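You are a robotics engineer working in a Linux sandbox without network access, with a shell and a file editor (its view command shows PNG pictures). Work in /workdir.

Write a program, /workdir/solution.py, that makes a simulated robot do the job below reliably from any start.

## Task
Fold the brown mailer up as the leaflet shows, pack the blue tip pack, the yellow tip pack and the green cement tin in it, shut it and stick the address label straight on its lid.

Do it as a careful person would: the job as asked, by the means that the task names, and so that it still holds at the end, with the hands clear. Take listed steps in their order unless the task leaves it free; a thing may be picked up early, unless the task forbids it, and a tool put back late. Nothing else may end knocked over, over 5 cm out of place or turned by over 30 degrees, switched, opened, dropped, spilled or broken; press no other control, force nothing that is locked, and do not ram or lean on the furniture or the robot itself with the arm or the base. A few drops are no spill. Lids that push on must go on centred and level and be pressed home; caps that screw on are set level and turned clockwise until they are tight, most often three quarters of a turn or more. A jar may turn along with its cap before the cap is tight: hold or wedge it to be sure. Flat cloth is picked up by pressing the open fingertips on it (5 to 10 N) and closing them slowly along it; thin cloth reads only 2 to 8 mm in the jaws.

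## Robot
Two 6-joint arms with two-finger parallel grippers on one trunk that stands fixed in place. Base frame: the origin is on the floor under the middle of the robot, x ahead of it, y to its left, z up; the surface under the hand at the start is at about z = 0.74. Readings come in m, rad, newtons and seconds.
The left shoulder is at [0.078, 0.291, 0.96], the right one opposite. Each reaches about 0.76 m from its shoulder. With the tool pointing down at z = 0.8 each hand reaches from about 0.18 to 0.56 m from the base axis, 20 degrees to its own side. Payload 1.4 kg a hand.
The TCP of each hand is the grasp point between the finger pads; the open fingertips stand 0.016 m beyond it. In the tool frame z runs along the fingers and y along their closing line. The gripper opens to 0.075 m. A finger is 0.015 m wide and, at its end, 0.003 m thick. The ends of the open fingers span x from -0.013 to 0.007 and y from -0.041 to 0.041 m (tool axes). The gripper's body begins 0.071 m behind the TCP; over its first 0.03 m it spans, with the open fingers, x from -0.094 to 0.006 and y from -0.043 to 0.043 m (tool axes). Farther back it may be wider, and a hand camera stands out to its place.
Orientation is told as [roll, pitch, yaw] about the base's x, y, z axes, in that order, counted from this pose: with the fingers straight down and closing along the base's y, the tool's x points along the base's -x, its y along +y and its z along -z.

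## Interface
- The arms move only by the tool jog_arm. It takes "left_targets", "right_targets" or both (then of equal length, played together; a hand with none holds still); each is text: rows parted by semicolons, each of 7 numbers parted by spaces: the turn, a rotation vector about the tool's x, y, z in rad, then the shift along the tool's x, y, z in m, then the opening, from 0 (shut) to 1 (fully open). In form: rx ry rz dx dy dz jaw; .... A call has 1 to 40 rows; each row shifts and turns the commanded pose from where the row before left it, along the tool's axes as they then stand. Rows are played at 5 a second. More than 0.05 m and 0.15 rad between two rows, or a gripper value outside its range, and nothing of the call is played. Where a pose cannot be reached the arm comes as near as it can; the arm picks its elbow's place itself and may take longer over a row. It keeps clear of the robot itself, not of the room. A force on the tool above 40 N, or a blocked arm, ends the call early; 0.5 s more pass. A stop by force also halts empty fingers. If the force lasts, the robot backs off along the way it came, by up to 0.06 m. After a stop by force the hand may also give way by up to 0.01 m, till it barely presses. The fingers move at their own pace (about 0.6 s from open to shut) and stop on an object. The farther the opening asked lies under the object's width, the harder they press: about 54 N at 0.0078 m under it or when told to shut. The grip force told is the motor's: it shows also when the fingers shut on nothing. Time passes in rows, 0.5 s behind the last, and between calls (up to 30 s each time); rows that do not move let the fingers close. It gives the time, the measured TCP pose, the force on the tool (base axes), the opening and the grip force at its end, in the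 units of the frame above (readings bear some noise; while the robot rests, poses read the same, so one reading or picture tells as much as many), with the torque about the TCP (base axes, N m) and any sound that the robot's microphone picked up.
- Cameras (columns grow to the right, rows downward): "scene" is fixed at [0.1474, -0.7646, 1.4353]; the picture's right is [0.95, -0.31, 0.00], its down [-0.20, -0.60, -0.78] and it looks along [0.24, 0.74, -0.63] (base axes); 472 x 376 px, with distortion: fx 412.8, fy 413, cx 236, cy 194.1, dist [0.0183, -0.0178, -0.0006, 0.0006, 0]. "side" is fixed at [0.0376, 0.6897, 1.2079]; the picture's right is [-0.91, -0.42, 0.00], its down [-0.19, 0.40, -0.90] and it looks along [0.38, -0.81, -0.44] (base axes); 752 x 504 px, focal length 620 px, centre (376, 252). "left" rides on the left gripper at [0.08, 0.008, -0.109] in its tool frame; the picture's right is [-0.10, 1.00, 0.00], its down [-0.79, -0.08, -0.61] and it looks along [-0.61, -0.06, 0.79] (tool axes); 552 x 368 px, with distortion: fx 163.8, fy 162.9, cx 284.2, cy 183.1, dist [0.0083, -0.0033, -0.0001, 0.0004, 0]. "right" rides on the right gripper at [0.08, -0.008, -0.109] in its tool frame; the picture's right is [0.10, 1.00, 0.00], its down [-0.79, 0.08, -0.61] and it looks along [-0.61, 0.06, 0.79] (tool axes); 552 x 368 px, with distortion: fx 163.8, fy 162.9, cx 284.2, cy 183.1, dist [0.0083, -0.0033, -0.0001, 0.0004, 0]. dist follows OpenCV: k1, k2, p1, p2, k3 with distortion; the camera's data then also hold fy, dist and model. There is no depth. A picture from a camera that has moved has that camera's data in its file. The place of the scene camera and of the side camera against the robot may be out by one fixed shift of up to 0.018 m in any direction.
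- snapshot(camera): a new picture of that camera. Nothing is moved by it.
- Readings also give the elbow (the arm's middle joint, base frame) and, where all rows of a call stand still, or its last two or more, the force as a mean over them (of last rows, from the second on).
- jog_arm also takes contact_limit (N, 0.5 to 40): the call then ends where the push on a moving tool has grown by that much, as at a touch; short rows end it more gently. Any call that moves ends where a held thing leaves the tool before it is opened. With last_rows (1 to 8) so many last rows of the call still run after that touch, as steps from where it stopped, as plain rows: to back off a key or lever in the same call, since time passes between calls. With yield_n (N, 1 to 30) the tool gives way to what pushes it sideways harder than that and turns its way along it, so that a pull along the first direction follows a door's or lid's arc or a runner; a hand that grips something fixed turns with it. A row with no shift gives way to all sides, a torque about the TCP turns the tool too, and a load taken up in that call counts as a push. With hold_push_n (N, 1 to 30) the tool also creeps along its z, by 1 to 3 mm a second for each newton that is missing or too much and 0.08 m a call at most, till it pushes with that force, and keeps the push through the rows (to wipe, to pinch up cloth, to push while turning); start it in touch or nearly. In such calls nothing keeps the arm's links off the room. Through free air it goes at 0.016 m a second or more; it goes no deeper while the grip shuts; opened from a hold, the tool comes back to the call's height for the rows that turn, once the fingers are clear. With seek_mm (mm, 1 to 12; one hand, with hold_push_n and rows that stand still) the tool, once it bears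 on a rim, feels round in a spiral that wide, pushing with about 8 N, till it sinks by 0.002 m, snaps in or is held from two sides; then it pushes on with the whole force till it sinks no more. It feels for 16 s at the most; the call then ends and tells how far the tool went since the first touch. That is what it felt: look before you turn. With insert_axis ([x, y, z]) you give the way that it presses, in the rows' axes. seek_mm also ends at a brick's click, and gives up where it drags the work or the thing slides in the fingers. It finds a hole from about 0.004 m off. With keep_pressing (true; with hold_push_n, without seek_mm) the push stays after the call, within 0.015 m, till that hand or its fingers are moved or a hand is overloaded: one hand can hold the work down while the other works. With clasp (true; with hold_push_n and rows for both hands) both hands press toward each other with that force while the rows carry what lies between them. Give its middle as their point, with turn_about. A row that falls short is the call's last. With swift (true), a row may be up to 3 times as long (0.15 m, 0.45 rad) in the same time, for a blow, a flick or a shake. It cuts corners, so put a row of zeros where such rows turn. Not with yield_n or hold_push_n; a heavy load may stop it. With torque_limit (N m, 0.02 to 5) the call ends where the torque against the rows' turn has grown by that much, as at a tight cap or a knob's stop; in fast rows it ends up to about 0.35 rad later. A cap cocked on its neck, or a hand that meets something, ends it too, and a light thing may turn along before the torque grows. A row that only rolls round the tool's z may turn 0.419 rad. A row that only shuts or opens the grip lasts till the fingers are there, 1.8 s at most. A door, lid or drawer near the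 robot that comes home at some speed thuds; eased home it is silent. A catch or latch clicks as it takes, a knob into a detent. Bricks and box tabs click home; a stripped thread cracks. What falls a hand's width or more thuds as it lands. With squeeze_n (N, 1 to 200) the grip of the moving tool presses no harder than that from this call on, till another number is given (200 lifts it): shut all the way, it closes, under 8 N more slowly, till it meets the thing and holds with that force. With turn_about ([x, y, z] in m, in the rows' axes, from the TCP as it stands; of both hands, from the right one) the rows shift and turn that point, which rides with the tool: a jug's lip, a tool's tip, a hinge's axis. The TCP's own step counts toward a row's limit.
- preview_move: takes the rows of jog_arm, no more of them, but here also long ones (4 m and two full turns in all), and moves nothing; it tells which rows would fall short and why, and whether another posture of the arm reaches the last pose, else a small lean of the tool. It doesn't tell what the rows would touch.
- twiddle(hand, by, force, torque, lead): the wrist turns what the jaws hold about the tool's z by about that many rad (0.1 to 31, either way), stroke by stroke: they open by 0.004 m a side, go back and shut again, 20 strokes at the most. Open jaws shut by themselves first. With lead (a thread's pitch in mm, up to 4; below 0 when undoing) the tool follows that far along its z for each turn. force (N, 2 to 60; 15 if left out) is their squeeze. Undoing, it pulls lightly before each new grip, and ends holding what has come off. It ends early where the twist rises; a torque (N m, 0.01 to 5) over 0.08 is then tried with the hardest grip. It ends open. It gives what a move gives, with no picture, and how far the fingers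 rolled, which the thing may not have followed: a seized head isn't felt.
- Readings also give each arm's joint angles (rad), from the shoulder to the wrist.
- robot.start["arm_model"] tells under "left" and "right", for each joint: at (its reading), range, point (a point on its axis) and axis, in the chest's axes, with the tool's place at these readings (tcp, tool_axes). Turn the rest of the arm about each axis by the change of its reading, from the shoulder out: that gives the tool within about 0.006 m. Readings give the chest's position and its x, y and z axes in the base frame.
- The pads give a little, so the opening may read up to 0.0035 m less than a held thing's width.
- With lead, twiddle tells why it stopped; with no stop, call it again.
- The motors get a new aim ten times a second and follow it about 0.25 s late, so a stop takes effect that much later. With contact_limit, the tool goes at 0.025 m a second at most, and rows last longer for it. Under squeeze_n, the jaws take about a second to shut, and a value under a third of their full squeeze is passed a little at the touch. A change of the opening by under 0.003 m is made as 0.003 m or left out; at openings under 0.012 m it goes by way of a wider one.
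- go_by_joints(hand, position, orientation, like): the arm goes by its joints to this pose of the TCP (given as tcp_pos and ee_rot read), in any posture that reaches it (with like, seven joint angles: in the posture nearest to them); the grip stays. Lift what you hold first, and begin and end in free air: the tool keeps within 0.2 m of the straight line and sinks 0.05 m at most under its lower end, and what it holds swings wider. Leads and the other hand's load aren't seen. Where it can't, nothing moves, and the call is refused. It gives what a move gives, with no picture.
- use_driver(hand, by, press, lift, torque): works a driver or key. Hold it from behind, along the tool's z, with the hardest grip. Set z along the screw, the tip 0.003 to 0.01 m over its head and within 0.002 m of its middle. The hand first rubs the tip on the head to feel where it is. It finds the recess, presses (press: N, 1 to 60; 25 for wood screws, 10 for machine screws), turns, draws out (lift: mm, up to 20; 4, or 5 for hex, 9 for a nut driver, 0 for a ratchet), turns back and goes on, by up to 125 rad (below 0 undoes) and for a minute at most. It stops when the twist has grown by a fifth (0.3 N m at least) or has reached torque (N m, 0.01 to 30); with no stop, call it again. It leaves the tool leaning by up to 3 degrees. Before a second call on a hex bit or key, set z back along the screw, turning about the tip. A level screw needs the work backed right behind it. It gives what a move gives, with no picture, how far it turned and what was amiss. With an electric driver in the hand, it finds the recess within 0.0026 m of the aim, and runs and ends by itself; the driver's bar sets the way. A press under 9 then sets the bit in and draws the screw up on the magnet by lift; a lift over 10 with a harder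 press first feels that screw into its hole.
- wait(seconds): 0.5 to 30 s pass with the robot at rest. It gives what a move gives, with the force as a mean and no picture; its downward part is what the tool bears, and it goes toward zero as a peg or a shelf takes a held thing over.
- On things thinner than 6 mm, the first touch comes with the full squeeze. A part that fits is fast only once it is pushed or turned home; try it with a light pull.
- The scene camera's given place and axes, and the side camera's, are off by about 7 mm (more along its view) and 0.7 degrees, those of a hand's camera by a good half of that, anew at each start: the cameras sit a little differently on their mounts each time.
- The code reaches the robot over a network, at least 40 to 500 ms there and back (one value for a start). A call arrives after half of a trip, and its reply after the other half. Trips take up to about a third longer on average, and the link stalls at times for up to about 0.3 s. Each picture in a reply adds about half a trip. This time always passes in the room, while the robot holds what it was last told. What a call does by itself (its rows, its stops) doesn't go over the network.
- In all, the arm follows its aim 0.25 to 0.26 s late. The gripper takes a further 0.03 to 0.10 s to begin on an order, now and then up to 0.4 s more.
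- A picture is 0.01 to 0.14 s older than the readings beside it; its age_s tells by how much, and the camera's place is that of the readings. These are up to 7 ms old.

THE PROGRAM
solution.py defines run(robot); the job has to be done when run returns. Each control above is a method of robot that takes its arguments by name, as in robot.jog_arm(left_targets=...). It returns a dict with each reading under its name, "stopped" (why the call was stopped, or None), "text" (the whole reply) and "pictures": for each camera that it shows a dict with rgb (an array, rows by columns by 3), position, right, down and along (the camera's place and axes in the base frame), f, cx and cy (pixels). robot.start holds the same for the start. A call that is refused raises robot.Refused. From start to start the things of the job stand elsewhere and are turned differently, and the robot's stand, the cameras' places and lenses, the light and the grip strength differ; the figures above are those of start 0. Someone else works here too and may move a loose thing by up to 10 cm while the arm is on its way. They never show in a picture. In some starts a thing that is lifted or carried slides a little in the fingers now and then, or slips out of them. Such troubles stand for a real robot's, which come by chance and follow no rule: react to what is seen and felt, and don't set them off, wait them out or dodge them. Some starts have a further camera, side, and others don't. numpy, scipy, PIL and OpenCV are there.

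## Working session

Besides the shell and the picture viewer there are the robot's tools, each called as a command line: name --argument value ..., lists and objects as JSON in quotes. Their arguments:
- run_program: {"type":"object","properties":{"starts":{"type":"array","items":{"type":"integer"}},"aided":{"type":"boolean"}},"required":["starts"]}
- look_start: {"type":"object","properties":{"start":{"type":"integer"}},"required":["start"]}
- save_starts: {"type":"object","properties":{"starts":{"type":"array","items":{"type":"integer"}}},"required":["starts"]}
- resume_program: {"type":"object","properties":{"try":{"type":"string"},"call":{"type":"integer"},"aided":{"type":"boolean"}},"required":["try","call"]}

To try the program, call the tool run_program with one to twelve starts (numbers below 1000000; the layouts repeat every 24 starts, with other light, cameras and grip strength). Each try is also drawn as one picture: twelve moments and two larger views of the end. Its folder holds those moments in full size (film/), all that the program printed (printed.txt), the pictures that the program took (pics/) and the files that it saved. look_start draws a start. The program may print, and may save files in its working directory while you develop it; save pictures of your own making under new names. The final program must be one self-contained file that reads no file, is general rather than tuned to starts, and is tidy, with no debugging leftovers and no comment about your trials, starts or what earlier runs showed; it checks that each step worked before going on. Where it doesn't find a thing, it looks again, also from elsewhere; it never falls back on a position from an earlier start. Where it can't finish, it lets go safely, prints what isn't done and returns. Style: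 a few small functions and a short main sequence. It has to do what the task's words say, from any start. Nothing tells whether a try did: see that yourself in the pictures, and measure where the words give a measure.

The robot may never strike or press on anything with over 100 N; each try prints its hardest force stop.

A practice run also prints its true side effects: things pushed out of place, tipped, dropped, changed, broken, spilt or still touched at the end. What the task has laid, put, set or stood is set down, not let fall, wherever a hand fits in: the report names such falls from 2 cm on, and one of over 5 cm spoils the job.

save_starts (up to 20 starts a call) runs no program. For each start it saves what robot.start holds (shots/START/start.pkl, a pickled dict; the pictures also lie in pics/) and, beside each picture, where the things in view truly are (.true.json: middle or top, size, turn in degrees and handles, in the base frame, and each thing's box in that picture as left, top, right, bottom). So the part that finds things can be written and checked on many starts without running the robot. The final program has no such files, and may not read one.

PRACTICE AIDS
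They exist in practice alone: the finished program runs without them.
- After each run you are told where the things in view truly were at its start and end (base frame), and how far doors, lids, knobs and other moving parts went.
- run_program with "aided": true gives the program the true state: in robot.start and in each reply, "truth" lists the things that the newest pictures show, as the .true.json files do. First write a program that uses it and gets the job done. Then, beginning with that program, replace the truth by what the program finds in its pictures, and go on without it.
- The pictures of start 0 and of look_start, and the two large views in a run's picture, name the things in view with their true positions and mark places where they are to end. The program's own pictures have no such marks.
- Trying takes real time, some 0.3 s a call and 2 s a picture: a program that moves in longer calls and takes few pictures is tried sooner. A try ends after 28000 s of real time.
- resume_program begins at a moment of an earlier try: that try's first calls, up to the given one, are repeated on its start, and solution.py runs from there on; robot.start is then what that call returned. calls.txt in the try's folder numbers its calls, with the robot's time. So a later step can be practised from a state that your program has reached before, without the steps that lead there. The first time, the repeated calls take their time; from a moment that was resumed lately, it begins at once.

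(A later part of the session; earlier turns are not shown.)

```bash
cd /workdir && ls && wc -l src/*.py && cat mk.sh final.sh
```

```text
__pycache__
ck
dry.sh
exp
final.sh
mk.sh
pics
runs
shots
solution.py
src
src_old
st.sh
start0
tools
v
    51 src/a_math.py
   138 src/b_arm.py
   102 src/c_box.py
   243 src/d_see.py
   302 src/e_move.py
   200 src/e_watch.py
   218 src/f_hand.py
   211 src/g_place.py
   354 src/h_fold.py
   119 src/i_pack.py
   135 src/j_shut.py
   152 src/k_label.py
    42 src/z_main.py
  2267 total
#!/bin/bash
# mk.sh 'develop args' [extra file]  -> dev solution.py
cd /workdir; cat src/[a-z]_*.py tools/dev.py $2 > solution.py; echo "run=develop($1)" >> solution.py; python3 -m py_compile solution.py
#!/bin/bash
# final-form solution.py: sources without the trace lines
cd /workdir; cat src/[a-z]_*.py | grep -v '^ *self\.trace(' > solution.py; python3 -m py_compile solution.py && grep -c '' solution.py; grep -n 'trace' solution.py; python3 -m pyflakes solution.py 2>/dev/null
```

```bash
cd /workdir && ./mk.sh "peek=1,fine=tuple(range(12,23))" && tail -5 solution.py && cat src/z_main.py
```

```text
            for c in bot.fixed: bot.view(c)
        except Done: say('STOP',bot.robot.n)
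        except Failed as e: print('FAILED at stage',bot.stage,e); say('GAVE UP')
    return run
run=develop(peek=1,fine=tuple(range(12,23)))


# ---------------------------------------------------------------- the job

def fold_up(bot):
    bot.persist(bot.calibrate)
    bot.persist(bot.survey)
    bot.persist(bot.lay_out)
    bot.persist(bot.stand_front, 'front', 'right front ear', tries=6)
    for hand in 'right', 'left':
        bot.persist(partial(bot.turn_front_ear, hand), hand + ' front ear')
    for hand in 'left', 'right':
        bot.persist(partial(bot.stand_back_ear, hand), hand + ' back ear')
    for hand in 'right', 'left':
        bot.persist(partial(bot.start_side, hand), hand + ' outer', hand + ' inner')
    bot.persist(partial(bot.lay_out, 8))
    bot.persist(bot.close_first_side, 'back', 'front', *flap('left outer'))
    bot.persist(bot.close_last_side, *flap('right outer'))


def shut(bot):
    bot.persist(bot.bend_right_wing, 'right wing')
    bot.persist(bot.shut_lid, 'lid', 'tuck', 'left wing')


def label(bot):
    bot.persist(bot.present_lid)
    bot.persist(bot.stick_label)
    bot.persist(bot.press_label)
    bot.persist(bot.inspect, tries=3)


def run(robot):
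    bot = Labeller(robot)
    job = [('fold the mailer', fold_up), ('pack it', Packer.pack_all), ('shut it', shut), ('label it', label)]
    try:
        while job:
            job[0][1](bot)
            job.pop(0)
    except (Failed, robot.Refused) as trouble:
        print(f'Not done, as {trouble}:', ', '.join(name for name, _ in job))
    bot.put_back()
```

run_program --starts '[102,103,104,105,106,107,108,109,110,111,112,113]' --aided true

```text
start 102: the program ran to its end; ended at 820 s after 517 calls; force stops 0; side effects: none; picture: runs/139_start102/film.png
truly, at the start (base frame, m): brown mailer middle [0.435, -0.05, 0.741], turned -86.0 degrees; blue tip pack middle [0.344, 0.237, 0.749], turned 49.0 degrees; brown mailer inside top [0.439, -0.049, 0.743], turned -86.0 degrees; yellow tip pack middle [0.643, 0.233, 0.749], turned 103.0 degrees; green cement tin middle [0.71, 0.116, 0.748], turned 29.0 degrees; address label middle [0.552, -0.327, 0.815], turned -113.0 degrees; brown mailer front wall middle [0.343, -0.057, 0.741], turned to -0.0 degrees (shut 90.0, open 0.0); brown mailer left inner wall middle [0.419, 0.164, 0.741], turned to 0.0 degrees (shut 90.0, open 0.0); brown mailer right front ear middle [0.353, -0.177, 0.741], turned to -0.0 degrees (shut 90.0, open 0.0); brown mailer left wall top middle [0.422, 0.125, 0.741], turned to 0.0 degrees (shut 90.0, open 0.0); brown mailer left front ear middle [0.335, 0.063, 0.741], turned to -0.0 degrees (shut 90.0, open 0.0); brown mailer left outer wall middle [0.425, 0.085, 0.741], turned to -0.0 degrees (shut 90.0, open 0.0); brown mailer right outer wall middle [0.446, -0.184, 0.741], turned to -0.0 degrees (shut 90.0, open 0.0); brown mailer right wall top middle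 [0.449, -0.224, 0.741], turned to 0.0 degrees (shut 90.0, open 0.0); brown mailer left back ear middle [0.517, 0.077, 0.741], turned to 0.0 degrees (shut 90.0, open 0.0); brown mailer right inner wall middle [0.452, -0.263, 0.741], turned to 0.0 degrees (shut 90.0, open 0.0)
truly, at the end (base frame, m): brown mailer middle [0.334, 0.005, 0.741], turned -50.0 degrees; blue tip pack middle [0.346, -0.019, 0.752], turned 39.0 degrees; yellow tip pack middle [0.311, 0.038, 0.752], turned -142.0 degrees; green cement tin middle [0.374, 0.229, 0.749], turned 29.0 degrees; address label middle [0.552, -0.327, 0.815], turned -113.0 degrees; brown mailer left wall top middle [0.273, 0.078, 0.815], turned to 88.1 degrees (shut 90.0, open 0.0); brown mailer left front ear middle [0.249, 0.058, 0.777], turned to 89.5 degrees (shut 90.0, open 0.0); brown mailer left inner wall middle [0.275, 0.075, 0.779], turned to 91.3 degrees (shut 90.0, open 0.0); brown mailer left outer wall middle [0.271, 0.081, 0.778], turned to 89.6 degrees (shut 90.0, open 0.0); brown mailer left lid wing middle [0.301, 0.127, 0.869], turned to 1.5 degrees (shut 90.0, open 0.0); brown mailer front wall middle [0.291, -0.031, 0.778], turned to 89.4 degrees (shut 90.0, open 0.0); brown mailer back wall middle [0.377, 0.041, 0.778], turned to 91.0 degrees (shut 90.0, open 0.0); brown mailer lid middle [0.375, 0.04, 0.869], turned to 1.2 degrees (shut 90.0, open 0.0); brown mailer tuck flap middle [0.372, 0.038, 0.957], turned to -0.0 degrees (shut 90.0, open 0.0); brown mailer right inner wall middle [0.393, -0.064, 0.778], turned to 87.3 degrees (shut 90.0, open 0.0); brown mailer right wall top middle [0.395, -0.067, 0.814], turned to 92.1 degrees (shut 90.0, open 0.0)
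truly, parts that move: brown mailer front wall turns from 90 (shut) to 0 (open) degrees: -0 at the start, -0 to 139.2 on the way, 89.4 at the end; brown mailer left inner wall turns from 90 (shut) to 0 (open) degrees: 0 at the start, 0 to 139.6 on the way, 91.3 at the end; brown mailer right front ear turns from 90 (shut) to 0 (open) degrees: -0 at the start, -9.2 to 155.8 on the way, 89.5 at the end; brown mailer left wall top turns from 90 (shut) to 0 (open) degrees: 0 at the start, -1.5 to 94.9 on the way, 88.1 at the end; brown mailer left front ear turns from 90 (shut) to 0 (open) degrees: -0 at the start, -7.7 to 156 on the way, 89.5 at the end; brown mailer left outer wall turns from 90 (shut) to 0 (open) degrees: -0 at the start, -0 to 90.4 on the way, 89.6 at the end; brown mailer right outer wall turns from 90 (shut) to 0 (open) degrees: -0 at the start, -0 to 90.5 on the way, 89.6 at the end; brown mailer right wall top turns from 90 (shut) to 0 (open) degrees: 0 at the start, -3.4 to 94.9 on the way, 92.1 at the end
Trying again, as a move was cut short: out of reach.
Trying again, as a move was cut short: out of reach.
Trying again, as a move was cut short: out of reach.
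Trying again, as a move was cut short: out of reach.
FAILED at stage 16 a move was cut short: out of reach

start 103: the program ran to its end; ended at 1184 s after 647 calls; force stops 0; side effects: none; picture: runs/139_start103/film.png
truly, at the start (base frame, m): brown mailer middle [0.448, -0.046, 0.741], turned -83.0 degrees; blue tip pack middle [0.739, 0.276, 0.749], turned 151.0 degrees; brown mailer inside top [0.452, -0.046, 0.743], turned -83.0 degrees; yellow tip pack middle [0.545, 0.288, 0.749], turned -36.0 degrees; green cement tin middle [0.619, 0.181, 0.748], turned 79.0 degrees; address label middle [0.617, -0.38, 0.815], turned -65.0 degrees; brown mailer front wall middle [0.356, -0.058, 0.741], turned to -0.0 degrees (shut 90.0, open 0.0); brown mailer left inner wall middle [0.42, 0.166, 0.741], turned to 0.0 degrees (shut 90.0, open 0.0); brown mailer right front ear middle [0.373, -0.177, 0.741], turned to -0.0 degrees (shut 90.0, open 0.0); brown mailer left wall top middle [0.425, 0.127, 0.741], turned to 0.0 degrees (shut 90.0, open 0.0); brown mailer left front ear middle [0.342, 0.061, 0.741], turned to -0.0 degrees (shut 90.0, open 0.0); brown mailer left outer wall middle [0.431, 0.087, 0.741], turned to -0.0 degrees (shut 90.0, open 0.0); brown mailer right outer wall middle [0.466, -0.18, 0.741], turned to -0.0 degrees (shut 90.0, open 0.0); brown mailer right wall top middle [0.471, -0.22, 0.741], turned to 0.0 degrees (shut 90.0, open 0.0); brown mailer right inner wall middle [0.476, -0.259, 0.741], turned to 0.0 degrees (shut 90.0, open 0.0); brown mailer left back ear middle [0.523, 0.085, 0.741], turned to 0.0 degrees (shut 90.0, open 0.0)
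truly, at the end (base frame, m): address label middle [0.443, -0.009, 0.815], turned -48.0 degrees; brown mailer left wall top middle [0.366, 0.077, 0.814], turned to 91.5 degrees (shut 90.0, open 0.0); brown mailer left outer wall middle [0.363, 0.079, 0.778], turned to 89.6 degrees (shut 90.0, open 0.0); brown mailer left lid wing middle [0.373, 0.071, 0.785], turned to 91.5 degrees (shut 90.0, open 0.0); brown mailer left inner wall middle [0.368, 0.074, 0.778], turned to 87.9 degrees (shut 90.0, open 0.0); brown mailer right front ear middle [0.47, -0.086, 0.777], turned to 89.5 degrees (shut 90.0, open 0.0); brown mailer front wall middle [0.387, -0.032, 0.778], turned to 89.3 degrees (shut 90.0, open 0.0); brown mailer right wall top middle [0.493, -0.064, 0.814], turned to 91.5 degrees (shut 90.0, open 0.0); brown mailer tuck flap middle [0.39, -0.03, 0.777], turned to 88.2 degrees (shut 90.0, open 0.0); brown mailer right lid wing middle [0.489, -0.056, 0.785], turned to 91.9 degrees (shut 90.0, open 0.0); brown mailer right outer wall middle [0.496, -0.067, 0.778], turned to 89.6 degrees (shut 90.0, open 0.0); brown mailer right inner wall middle [0.491, -0.062, 0.778], turned to 88.0 degrees (shut 90.0, open 0.0); brown mailer lid middle [0.43, 0.006, 0.812], turned to 91.4 degrees (shut 90.0, open 0.0); brown mailer back wall middle [0.471, 0.044, 0.778], turned to 91.0 degrees (shut 90.0, open 0.0); white dye bottle middle [0.435, -0.58, 0.782], turned -90.0 degrees; label feeder middle [0.64, -0.369, 0.777], turned -65.0 degrees
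truly, parts that move: brown mailer front wall turns from 90 (shut) to 0 (open) degrees: -0 at the start, -0 to 138.4 on the way, 89.3 at the end; brown mailer left inner wall turns from 90 (shut) to 0 (open) degrees: 0 at the start, 0 to 139.1 on the way, 87.9 at the end; brown mailer right front ear turns from 90 (shut) to 0 (open) degrees: -0 at the start, -7.1 to 156.3 on the way, 89.5 at the end; brown mailer left wall top turns from 90 (shut) to 0 (open) degrees: 0 at the start, -3.7 to 94.3 on the way, 91.5 at the end; brown mailer left front ear turns from 90 (shut) to 0 (open) degrees: -0 at the start, -6 to 156.3 on the way, 89.5 at the end; brown mailer left outer wall turns from 90 (shut) to 0 (open) degrees: -0 at the start, -0 to 90.4 on the way, 89.6 at the end; brown mailer right outer wall turns from 90 (shut) to 0 (open) degrees: -0 at the start, -0 to 90.5 on the way, 89.6 at the end; brown mailer right wall top turns from 90 (shut) to 0 (open) degrees: 0 at the start, -3.7 to 95 on the way, 91.5 at the end

start 104: the program ran to its end; ended at 1030 s after 652 calls; force stops 0; side effects: none; picture: runs/139_start104/film.png
truly, at the start (base frame, m): brown mailer middle [0.429, -0.095, 0.741], turned -111.0 degrees; blue tip pack middle [0.388, 0.217, 0.749], turned -152.0 degrees; brown mailer inside top [0.432, -0.097, 0.743], turned -111.0 degrees; yellow tip pack middle [0.558, 0.196, 0.749], turned -163.0 degrees; green cement tin middle [0.684, 0.136, 0.748], turned -163.0 degrees; address label middle [0.476, -0.367, 0.815], turned -121.0 degrees; brown mailer right front ear middle [0.301, -0.176, 0.741], turned to -0.0 degrees (shut 90.0, open 0.0); brown mailer front wall middle [0.342, -0.063, 0.741], turned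 to 0.0 degrees (shut 90.0, open 0.0); brown mailer right outer wall middle [0.381, -0.222, 0.741], turned to -0.0 degrees (shut 90.0, open 0.0); brown mailer right wall top middle [0.367, -0.259, 0.741], turned to 0.0 degrees (shut 90.0, open 0.0); brown mailer right inner wall middle [0.353, -0.296, 0.741], turned to 0.0 degrees (shut 90.0, open 0.0); brown mailer left front ear middle [0.385, 0.049, 0.741], turned to -0.0 degrees (shut 90.0, open 0.0); brown mailer right back ear middle [0.472, -0.24, 0.741], turned to 0.0 degrees (shut 90.0, open 0.0); brown mailer back wall middle [0.516, -0.128, 0.741], turned to -0.0 degrees (shut 90.0, open 0.0); brown mailer left outer wall middle [0.476, 0.031, 0.741], turned to -0.0 degrees (shut 90.0, open 0.0); brown mailer left wall top middle [0.49, 0.068, 0.741], turned to 0.0 degrees (shut 90.0, open 0.0)
truly, at the end (base frame, m): address label middle [0.395, -0.032, 0.815], turned -86.0 degrees; brown mailer right wall top middle [0.399, -0.108, 0.814], turned to 91.0 degrees (shut 90.0, open 0.0); brown mailer left wall top middle [0.387, 0.082, 0.815], turned to 89.6 degrees (shut 90.0, open 0.0); brown mailer right front ear middle [0.367, -0.11, 0.777], turned to 89.5 degrees (shut 90.0, open 0.0); brown mailer right outer wall middle [0.399, -0.111, 0.778], turned to 89.6 degrees (shut 90.0, open 0.0); label feeder middle [0.498, -0.381, 0.777], turned -121.0 degrees; brown mailer right lid wing middle [0.4, -0.1, 0.785], turned to 89.6 degrees (shut 90.0, open 0.0); brown mailer right inner wall middle [0.399, -0.104, 0.778], turned to 88.5 degrees (shut 90.0, open 0.0); brown mailer left outer wall middle [0.387, 0.086, 0.778], turned to 89.6 degrees (shut 90.0, open 0.0); brown mailer left inner wall middle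 [0.388, 0.078, 0.779], turned to 89.9 degrees (shut 90.0, open 0.0); brown mailer lid middle [0.393, -0.013, 0.812], turned to 91.4 degrees (shut 90.0, open 0.0); brown mailer front wall middle [0.336, -0.016, 0.778], turned to 89.3 degrees (shut 90.0, open 0.0); brown mailer tuck flap middle [0.339, -0.016, 0.777], turned to 88.2 degrees (shut 90.0, open 0.0); brown mailer back wall middle [0.449, -0.009, 0.778], turned to 91.0 degrees (shut 90.0, open 0.0); white dye bottle middle [0.385, -0.63, 0.782], turned -90.0 degrees; dauber brush middle [0.495, -0.63, 0.778], turned 90.0 degrees
truly, parts that move: brown mailer right front ear turns from 90 (shut) to 0 (open) degrees: -0 at the start, -10.6 to 156 on the way, 89.5 at the end; brown mailer front wall turns from 90 (shut) to 0 (open) degrees: 0 at the start, 0 to 139.9 on the way, 89.3 at the end; brown mailer right outer wall turns from 90 (shut) to 0 (open) degrees: -0 at the start, -0 to 90.4 on the way, 89.6 at the end; brown mailer right wall top turns from 90 (shut) to 0 (open) degrees: 0 at the start, -0.8 to 94.9 on the way, 91 at the end; brown mailer right inner wall turns from 90 (shut) to 0 (open) degrees: 0 at the start, 0 to 135.2 on the way, 88.5 at the end; brown mailer left front ear turns from 90 (shut) to 0 (open) degrees: -0 at the start, -9 to 156.9 on the way, 89.5 at the end; brown mailer right back ear turns from 90 (shut) to 0 (open) degrees: 0 at the start, 0 to 172 on the way, 89.5 at the end; brown mailer back wall turns from 90 (shut) to 0 (open) degrees: -0 at the start, -0.1 to 91.1 on the way, 91 at the end

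start 105: the program ran to its end; ended at 1233 s after 621 calls; force stops 0; side effects: none; picture: runs/139_start105/film.png
truly, at the start (base frame, m): brown mailer middle [0.449, -0.139, 0.741], turned -83.0 degrees; blue tip pack middle [0.392, 0.171, 0.749], turned 68.0 degrees; brown mailer inside top [0.453, -0.139, 0.743], turned -83.0 degrees; yellow tip pack middle [0.672, 0.168, 0.749], turned 11.0 degrees; green cement tin middle [0.545, 0.124, 0.748], turned -38.0 degrees; address label middle [0.582, -0.43, 0.815], turned -115.0 degrees; brown mailer front wall middle [0.358, -0.151, 0.741], turned to -0.0 degrees (shut 90.0, open 0.0); brown mailer right front ear middle [0.374, -0.27, 0.741], turned to -0.0 degrees (shut 90.0, open 0.0); brown mailer left front ear middle [0.343, -0.031, 0.741], turned to -0.0 degrees (shut 90.0, open 0.0); brown mailer right outer wall middle [0.467, -0.273, 0.741], turned to -0.0 degrees (shut 90.0, open 0.0); brown mailer right wall top middle [0.472, -0.313, 0.741], turned to 0.0 degrees (shut 90.0, open 0.0); brown mailer left outer wall middle [0.432, -0.005, 0.741], turned to -0.0 degrees (shut 90.0, open 0.0); brown mailer back wall middle [0.542, -0.127, 0.741], turned to -0.0 degrees (shut 90.0, open 0.0); brown mailer right back ear middle [0.556, -0.247, 0.741], turned to 0.0 degrees (shut 90.0, open 0.0); brown mailer right inner wall middle [0.476, -0.351, 0.741], turned to 0.0 degrees (shut 90.0, open 0.0); brown mailer left wall top middle [0.427, 0.034, 0.741], turned to 0.0 degrees (shut 90.0, open 0.0)
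truly, at the end (base frame, m): address label middle [0.407, -0.034, 0.815], turned -88.0 degrees; brown mailer right wall top middle [0.41, -0.107, 0.814], turned to 91.0 degrees (shut 90.0, open 0.0); brown mailer left wall top middle [0.403, 0.083, 0.814], turned to 91.4 degrees (shut 90.0, open 0.0); brown mailer right front ear middle [0.378, -0.108, 0.777], turned to 89.5 degrees (shut 90.0, open 0.0); brown mailer right outer wall middle [0.41, -0.11, 0.778], turned to 89.6 degrees (shut 90.0, open 0.0); brown mailer right inner wall middle [0.41, -0.103, 0.778], turned to 88.4 degrees (shut 90.0, open 0.0); brown mailer right lid wing middle [0.412, -0.097, 0.785], turned to 94.1 degrees (shut 90.0, open 0.0); brown mailer left outer wall middle [0.403, 0.087, 0.778], turned to 89.6 degrees (shut 90.0, open 0.0); brown mailer left inner wall middle [0.403, 0.079, 0.778], turned to 88.0 degrees (shut 90.0, open 0.0); brown mailer lid middle [0.407, -0.012, 0.812], turned to 91.4 degrees (shut 90.0, open 0.0); brown mailer front wall middle [0.35, -0.014, 0.778], turned to 89.4 degrees (shut 90.0, open 0.0); brown mailer tuck flap middle [0.353, -0.014, 0.777], turned to 88.2 degrees (shut 90.0, open 0.0); brown mailer back wall middle [0.462, -0.01, 0.778], turned to 91.0 degrees (shut 90.0, open 0.0); label feeder middle [0.605, -0.441, 0.777], turned -115.0 degrees; white dye bottle middle [0.385, -0.68, 0.782], turned -90.0 degrees
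truly, parts that move: brown mailer front wall turns from 90 (shut) to 0 (open) degrees: -0 at the start, -0 to 138.6 on the way, 89.4 at the end; brown mailer right front ear turns from 90 (shut) to 0 (open) degrees: -0 at the start, -7.9 to 156.7 on the way, 89.5 at the end; brown mailer left front ear turns from 90 (shut) to 0 (open) degrees: -0 at the start, -6.5 to 157 on the way, 89.5 at the end; brown mailer right outer wall turns from 90 (shut) to 0 (open) degrees: -0 at the start, -0 to 90.4 on the way, 89.6 at the end; brown mailer right wall top turns from 90 (shut) to 0 (open) degrees: 0 at the start, -0.8 to 94.8 on the way, 91 at the end; brown mailer left outer wall turns from 90 (shut) to 0 (open) degrees: -0 at the start, -0.1 to 90.4 on the way, 89.6 at the end; brown mailer back wall turns from 90 (shut) to 0 (open) degrees: -0 at the start, -0.1 to 91.1 on the way, 91 at the end; brown mailer right back ear turns from 90 (shut) to 0 (open) degrees: 0 at the start, 0 to 172 on the way, 89.5 at the end

start 106: the program ran to its end; ended at 1042 s after 613 calls; force stops 0; side effects: none; picture: runs/139_start106/film.png
truly, at the start (base frame, m): brown mailer middle [0.342, -0.008, 0.741], turned -79.0 degrees; blue tip pack middle [0.401, 0.282, 0.749], turned 167.0 degrees; brown mailer inside top [0.346, -0.007, 0.743], turned -79.0 degrees; yellow tip pack middle [0.511, 0.315, 0.749], turned 66.0 degrees; green cement tin middle [0.618, 0.267, 0.748], turned -80.0 degrees; address label middle [0.554, -0.278, 0.815], turned -105.0 degrees; brown mailer right front ear middle [0.274, -0.143, 0.741], turned to -0.0 degrees (shut 90.0, open 0.0); brown mailer right outer wall middle [0.367, -0.141, 0.741], turned to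 -0.0 degrees (shut 90.0, open 0.0); brown mailer front wall middle [0.251, -0.025, 0.741], turned to -0.0 degrees (shut 90.0, open 0.0); brown mailer right wall top middle [0.374, -0.18, 0.741], turned to 0.0 degrees (shut 90.0, open 0.0); brown mailer right back ear middle [0.454, -0.109, 0.741], turned to 0.0 degrees (shut 90.0, open 0.0); brown mailer right inner wall middle [0.382, -0.218, 0.741], turned to 0.0 degrees (shut 90.0, open 0.0); brown mailer back wall middle [0.434, 0.009, 0.741], turned to -0.0 degrees (shut 90.0, open 0.0); brown mailer left inner wall middle [0.303, 0.203, 0.741], turned to 0.0 degrees (shut 90.0, open 0.0); brown mailer left wall top middle [0.31, 0.164, 0.741], turned to 0.0 degrees (shut 90.0, open 0.0); brown mailer left outer wall middle [0.318, 0.125, 0.741], turned to -0.0 degrees (shut 90.0, open 0.0)
truly, at the end (base frame, m): address label middle [0.411, -0.029, 0.815], turned -92.0 degrees; brown mailer right wall top middle [0.41, -0.101, 0.814], turned to 91.6 degrees (shut 90.0, open 0.0); brown mailer left wall top middle [0.416, 0.089, 0.814], turned to 91.2 degrees (shut 90.0, open 0.0); brown mailer right front ear middle [0.379, -0.1, 0.777], turned to 89.5 degrees (shut 90.0, open 0.0); brown mailer right outer wall middle [0.41, -0.105, 0.778], turned to 89.6 degrees (shut 90.0, open 0.0); brown mailer left outer wall middle [0.416, 0.092, 0.778], turned to 89.6 degrees (shut 90.0, open 0.0); white dye bottle middle [0.335, -0.53, 0.782], turned -90.0 degrees; brown mailer right lid wing middle [0.413, -0.093, 0.785], turned to 89.6 degrees (shut 90.0, open 0.0); brown mailer right inner wall middle [0.411, -0.097, 0.778], turned to 87.8 degrees (shut 90.0, open 0.0); brown mailer left inner wall middle [0.416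, 0.085, 0.778], turned to 88.2 degrees (shut 90.0, open 0.0); dauber brush middle [0.445, -0.53, 0.778], turned 90.0 degrees; label feeder middle [0.579, -0.285, 0.777], turned -105.0 degrees; brown mailer lid middle [0.413, -0.006, 0.812], turned to 91.4 degrees (shut 90.0, open 0.0); brown mailer front wall middle [0.356, -0.004, 0.778], turned to 89.3 degrees (shut 90.0, open 0.0); brown mailer tuck flap middle [0.359, -0.005, 0.777], turned to 88.3 degrees (shut 90.0, open 0.0); brown polish tin middle [0.335, -0.62, 0.757], turned 90.0 degrees
truly, parts that move: brown mailer right front ear turns from 90 (shut) to 0 (open) degrees: -0 at the start, -11.4 to 156.1 on the way, 89.5 at the end; brown mailer right outer wall turns from 90 (shut) to 0 (open) degrees: -0 at the start, -0 to 92 on the way, 89.6 at the end; brown mailer front wall turns from 90 (shut) to 0 (open) degrees: -0 at the start, -0 to 140 on the way, 89.3 at the end; brown mailer right wall top turns from 90 (shut) to 0 (open) degrees: 0 at the start, -3.7 to 94.8 on the way, 91.6 at the end; brown mailer right back ear turns from 90 (shut) to 0 (open) degrees: 0 at the start, 0 to 172 on the way, 89.5 at the end; brown mailer right inner wall turns from 90 (shut) to 0 (open) degrees: 0 at the start, 0 to 137.4 on the way, 87.8 at the end; brown mailer back wall turns from 90 (shut) to 0 (open) degrees: -0 at the start, -0.1 to 91.1 on the way, 91 at the end; brown mailer left inner wall turns from 90 (shut) to 0 (open) degrees: 0 at the start, 0 to 136.6 on the way, 88.2 at the end

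start 107: the program ran to its end; ended at 1070 s after 601 calls; force stops 0; side effects: none; picture: runs/139_start107/film.png
truly, at the start (base frame, m): brown mailer middle [0.421, -0.001, 0.741], turned -98.0 degrees; blue tip pack middle [0.369, 0.274, 0.749], turned -116.0 degrees; brown mailer inside top [0.425, -0.001, 0.743], turned -98.0 degrees; yellow tip pack middle [0.551, 0.285, 0.749], turned 166.0 degrees; green cement tin middle [0.632, 0.184, 0.748], turned 66.0 degrees; address label middle [0.54, -0.367, 0.815], turned -99.0 degrees; white dye bottle middle [0.385, -0.58, 0.782], turned -90.0 degrees; dauber brush middle [0.495, -0.58, 0.778], turned 90.0 degrees; brown polish tin middle [0.385, -0.67, 0.757], turned 90.0 degrees; label feeder middle [0.565, -0.371, 0.777], turned -99.0 degrees; black polish lid middle [0.495, -0.67, 0.747], turned 90.0 degrees; black polish tin middle [0.385, -0.76, 0.757], turned 90.0 degrees; brown mailer right inner wall middle [0.391, -0.213, 0.741], turned to 0.0 degrees (shut 90.0, open 0.0); blue filler crayon middle [0.575, -0.71, 0.772], turned 90.0 degrees; brown polish lid middle [0.495, -0.76, 0.747], turned 90.0 degrees; brown mailer right wall top middle [0.396, -0.174, 0.741], turned to 0.0 degrees (shut 90.0, open 0.0)
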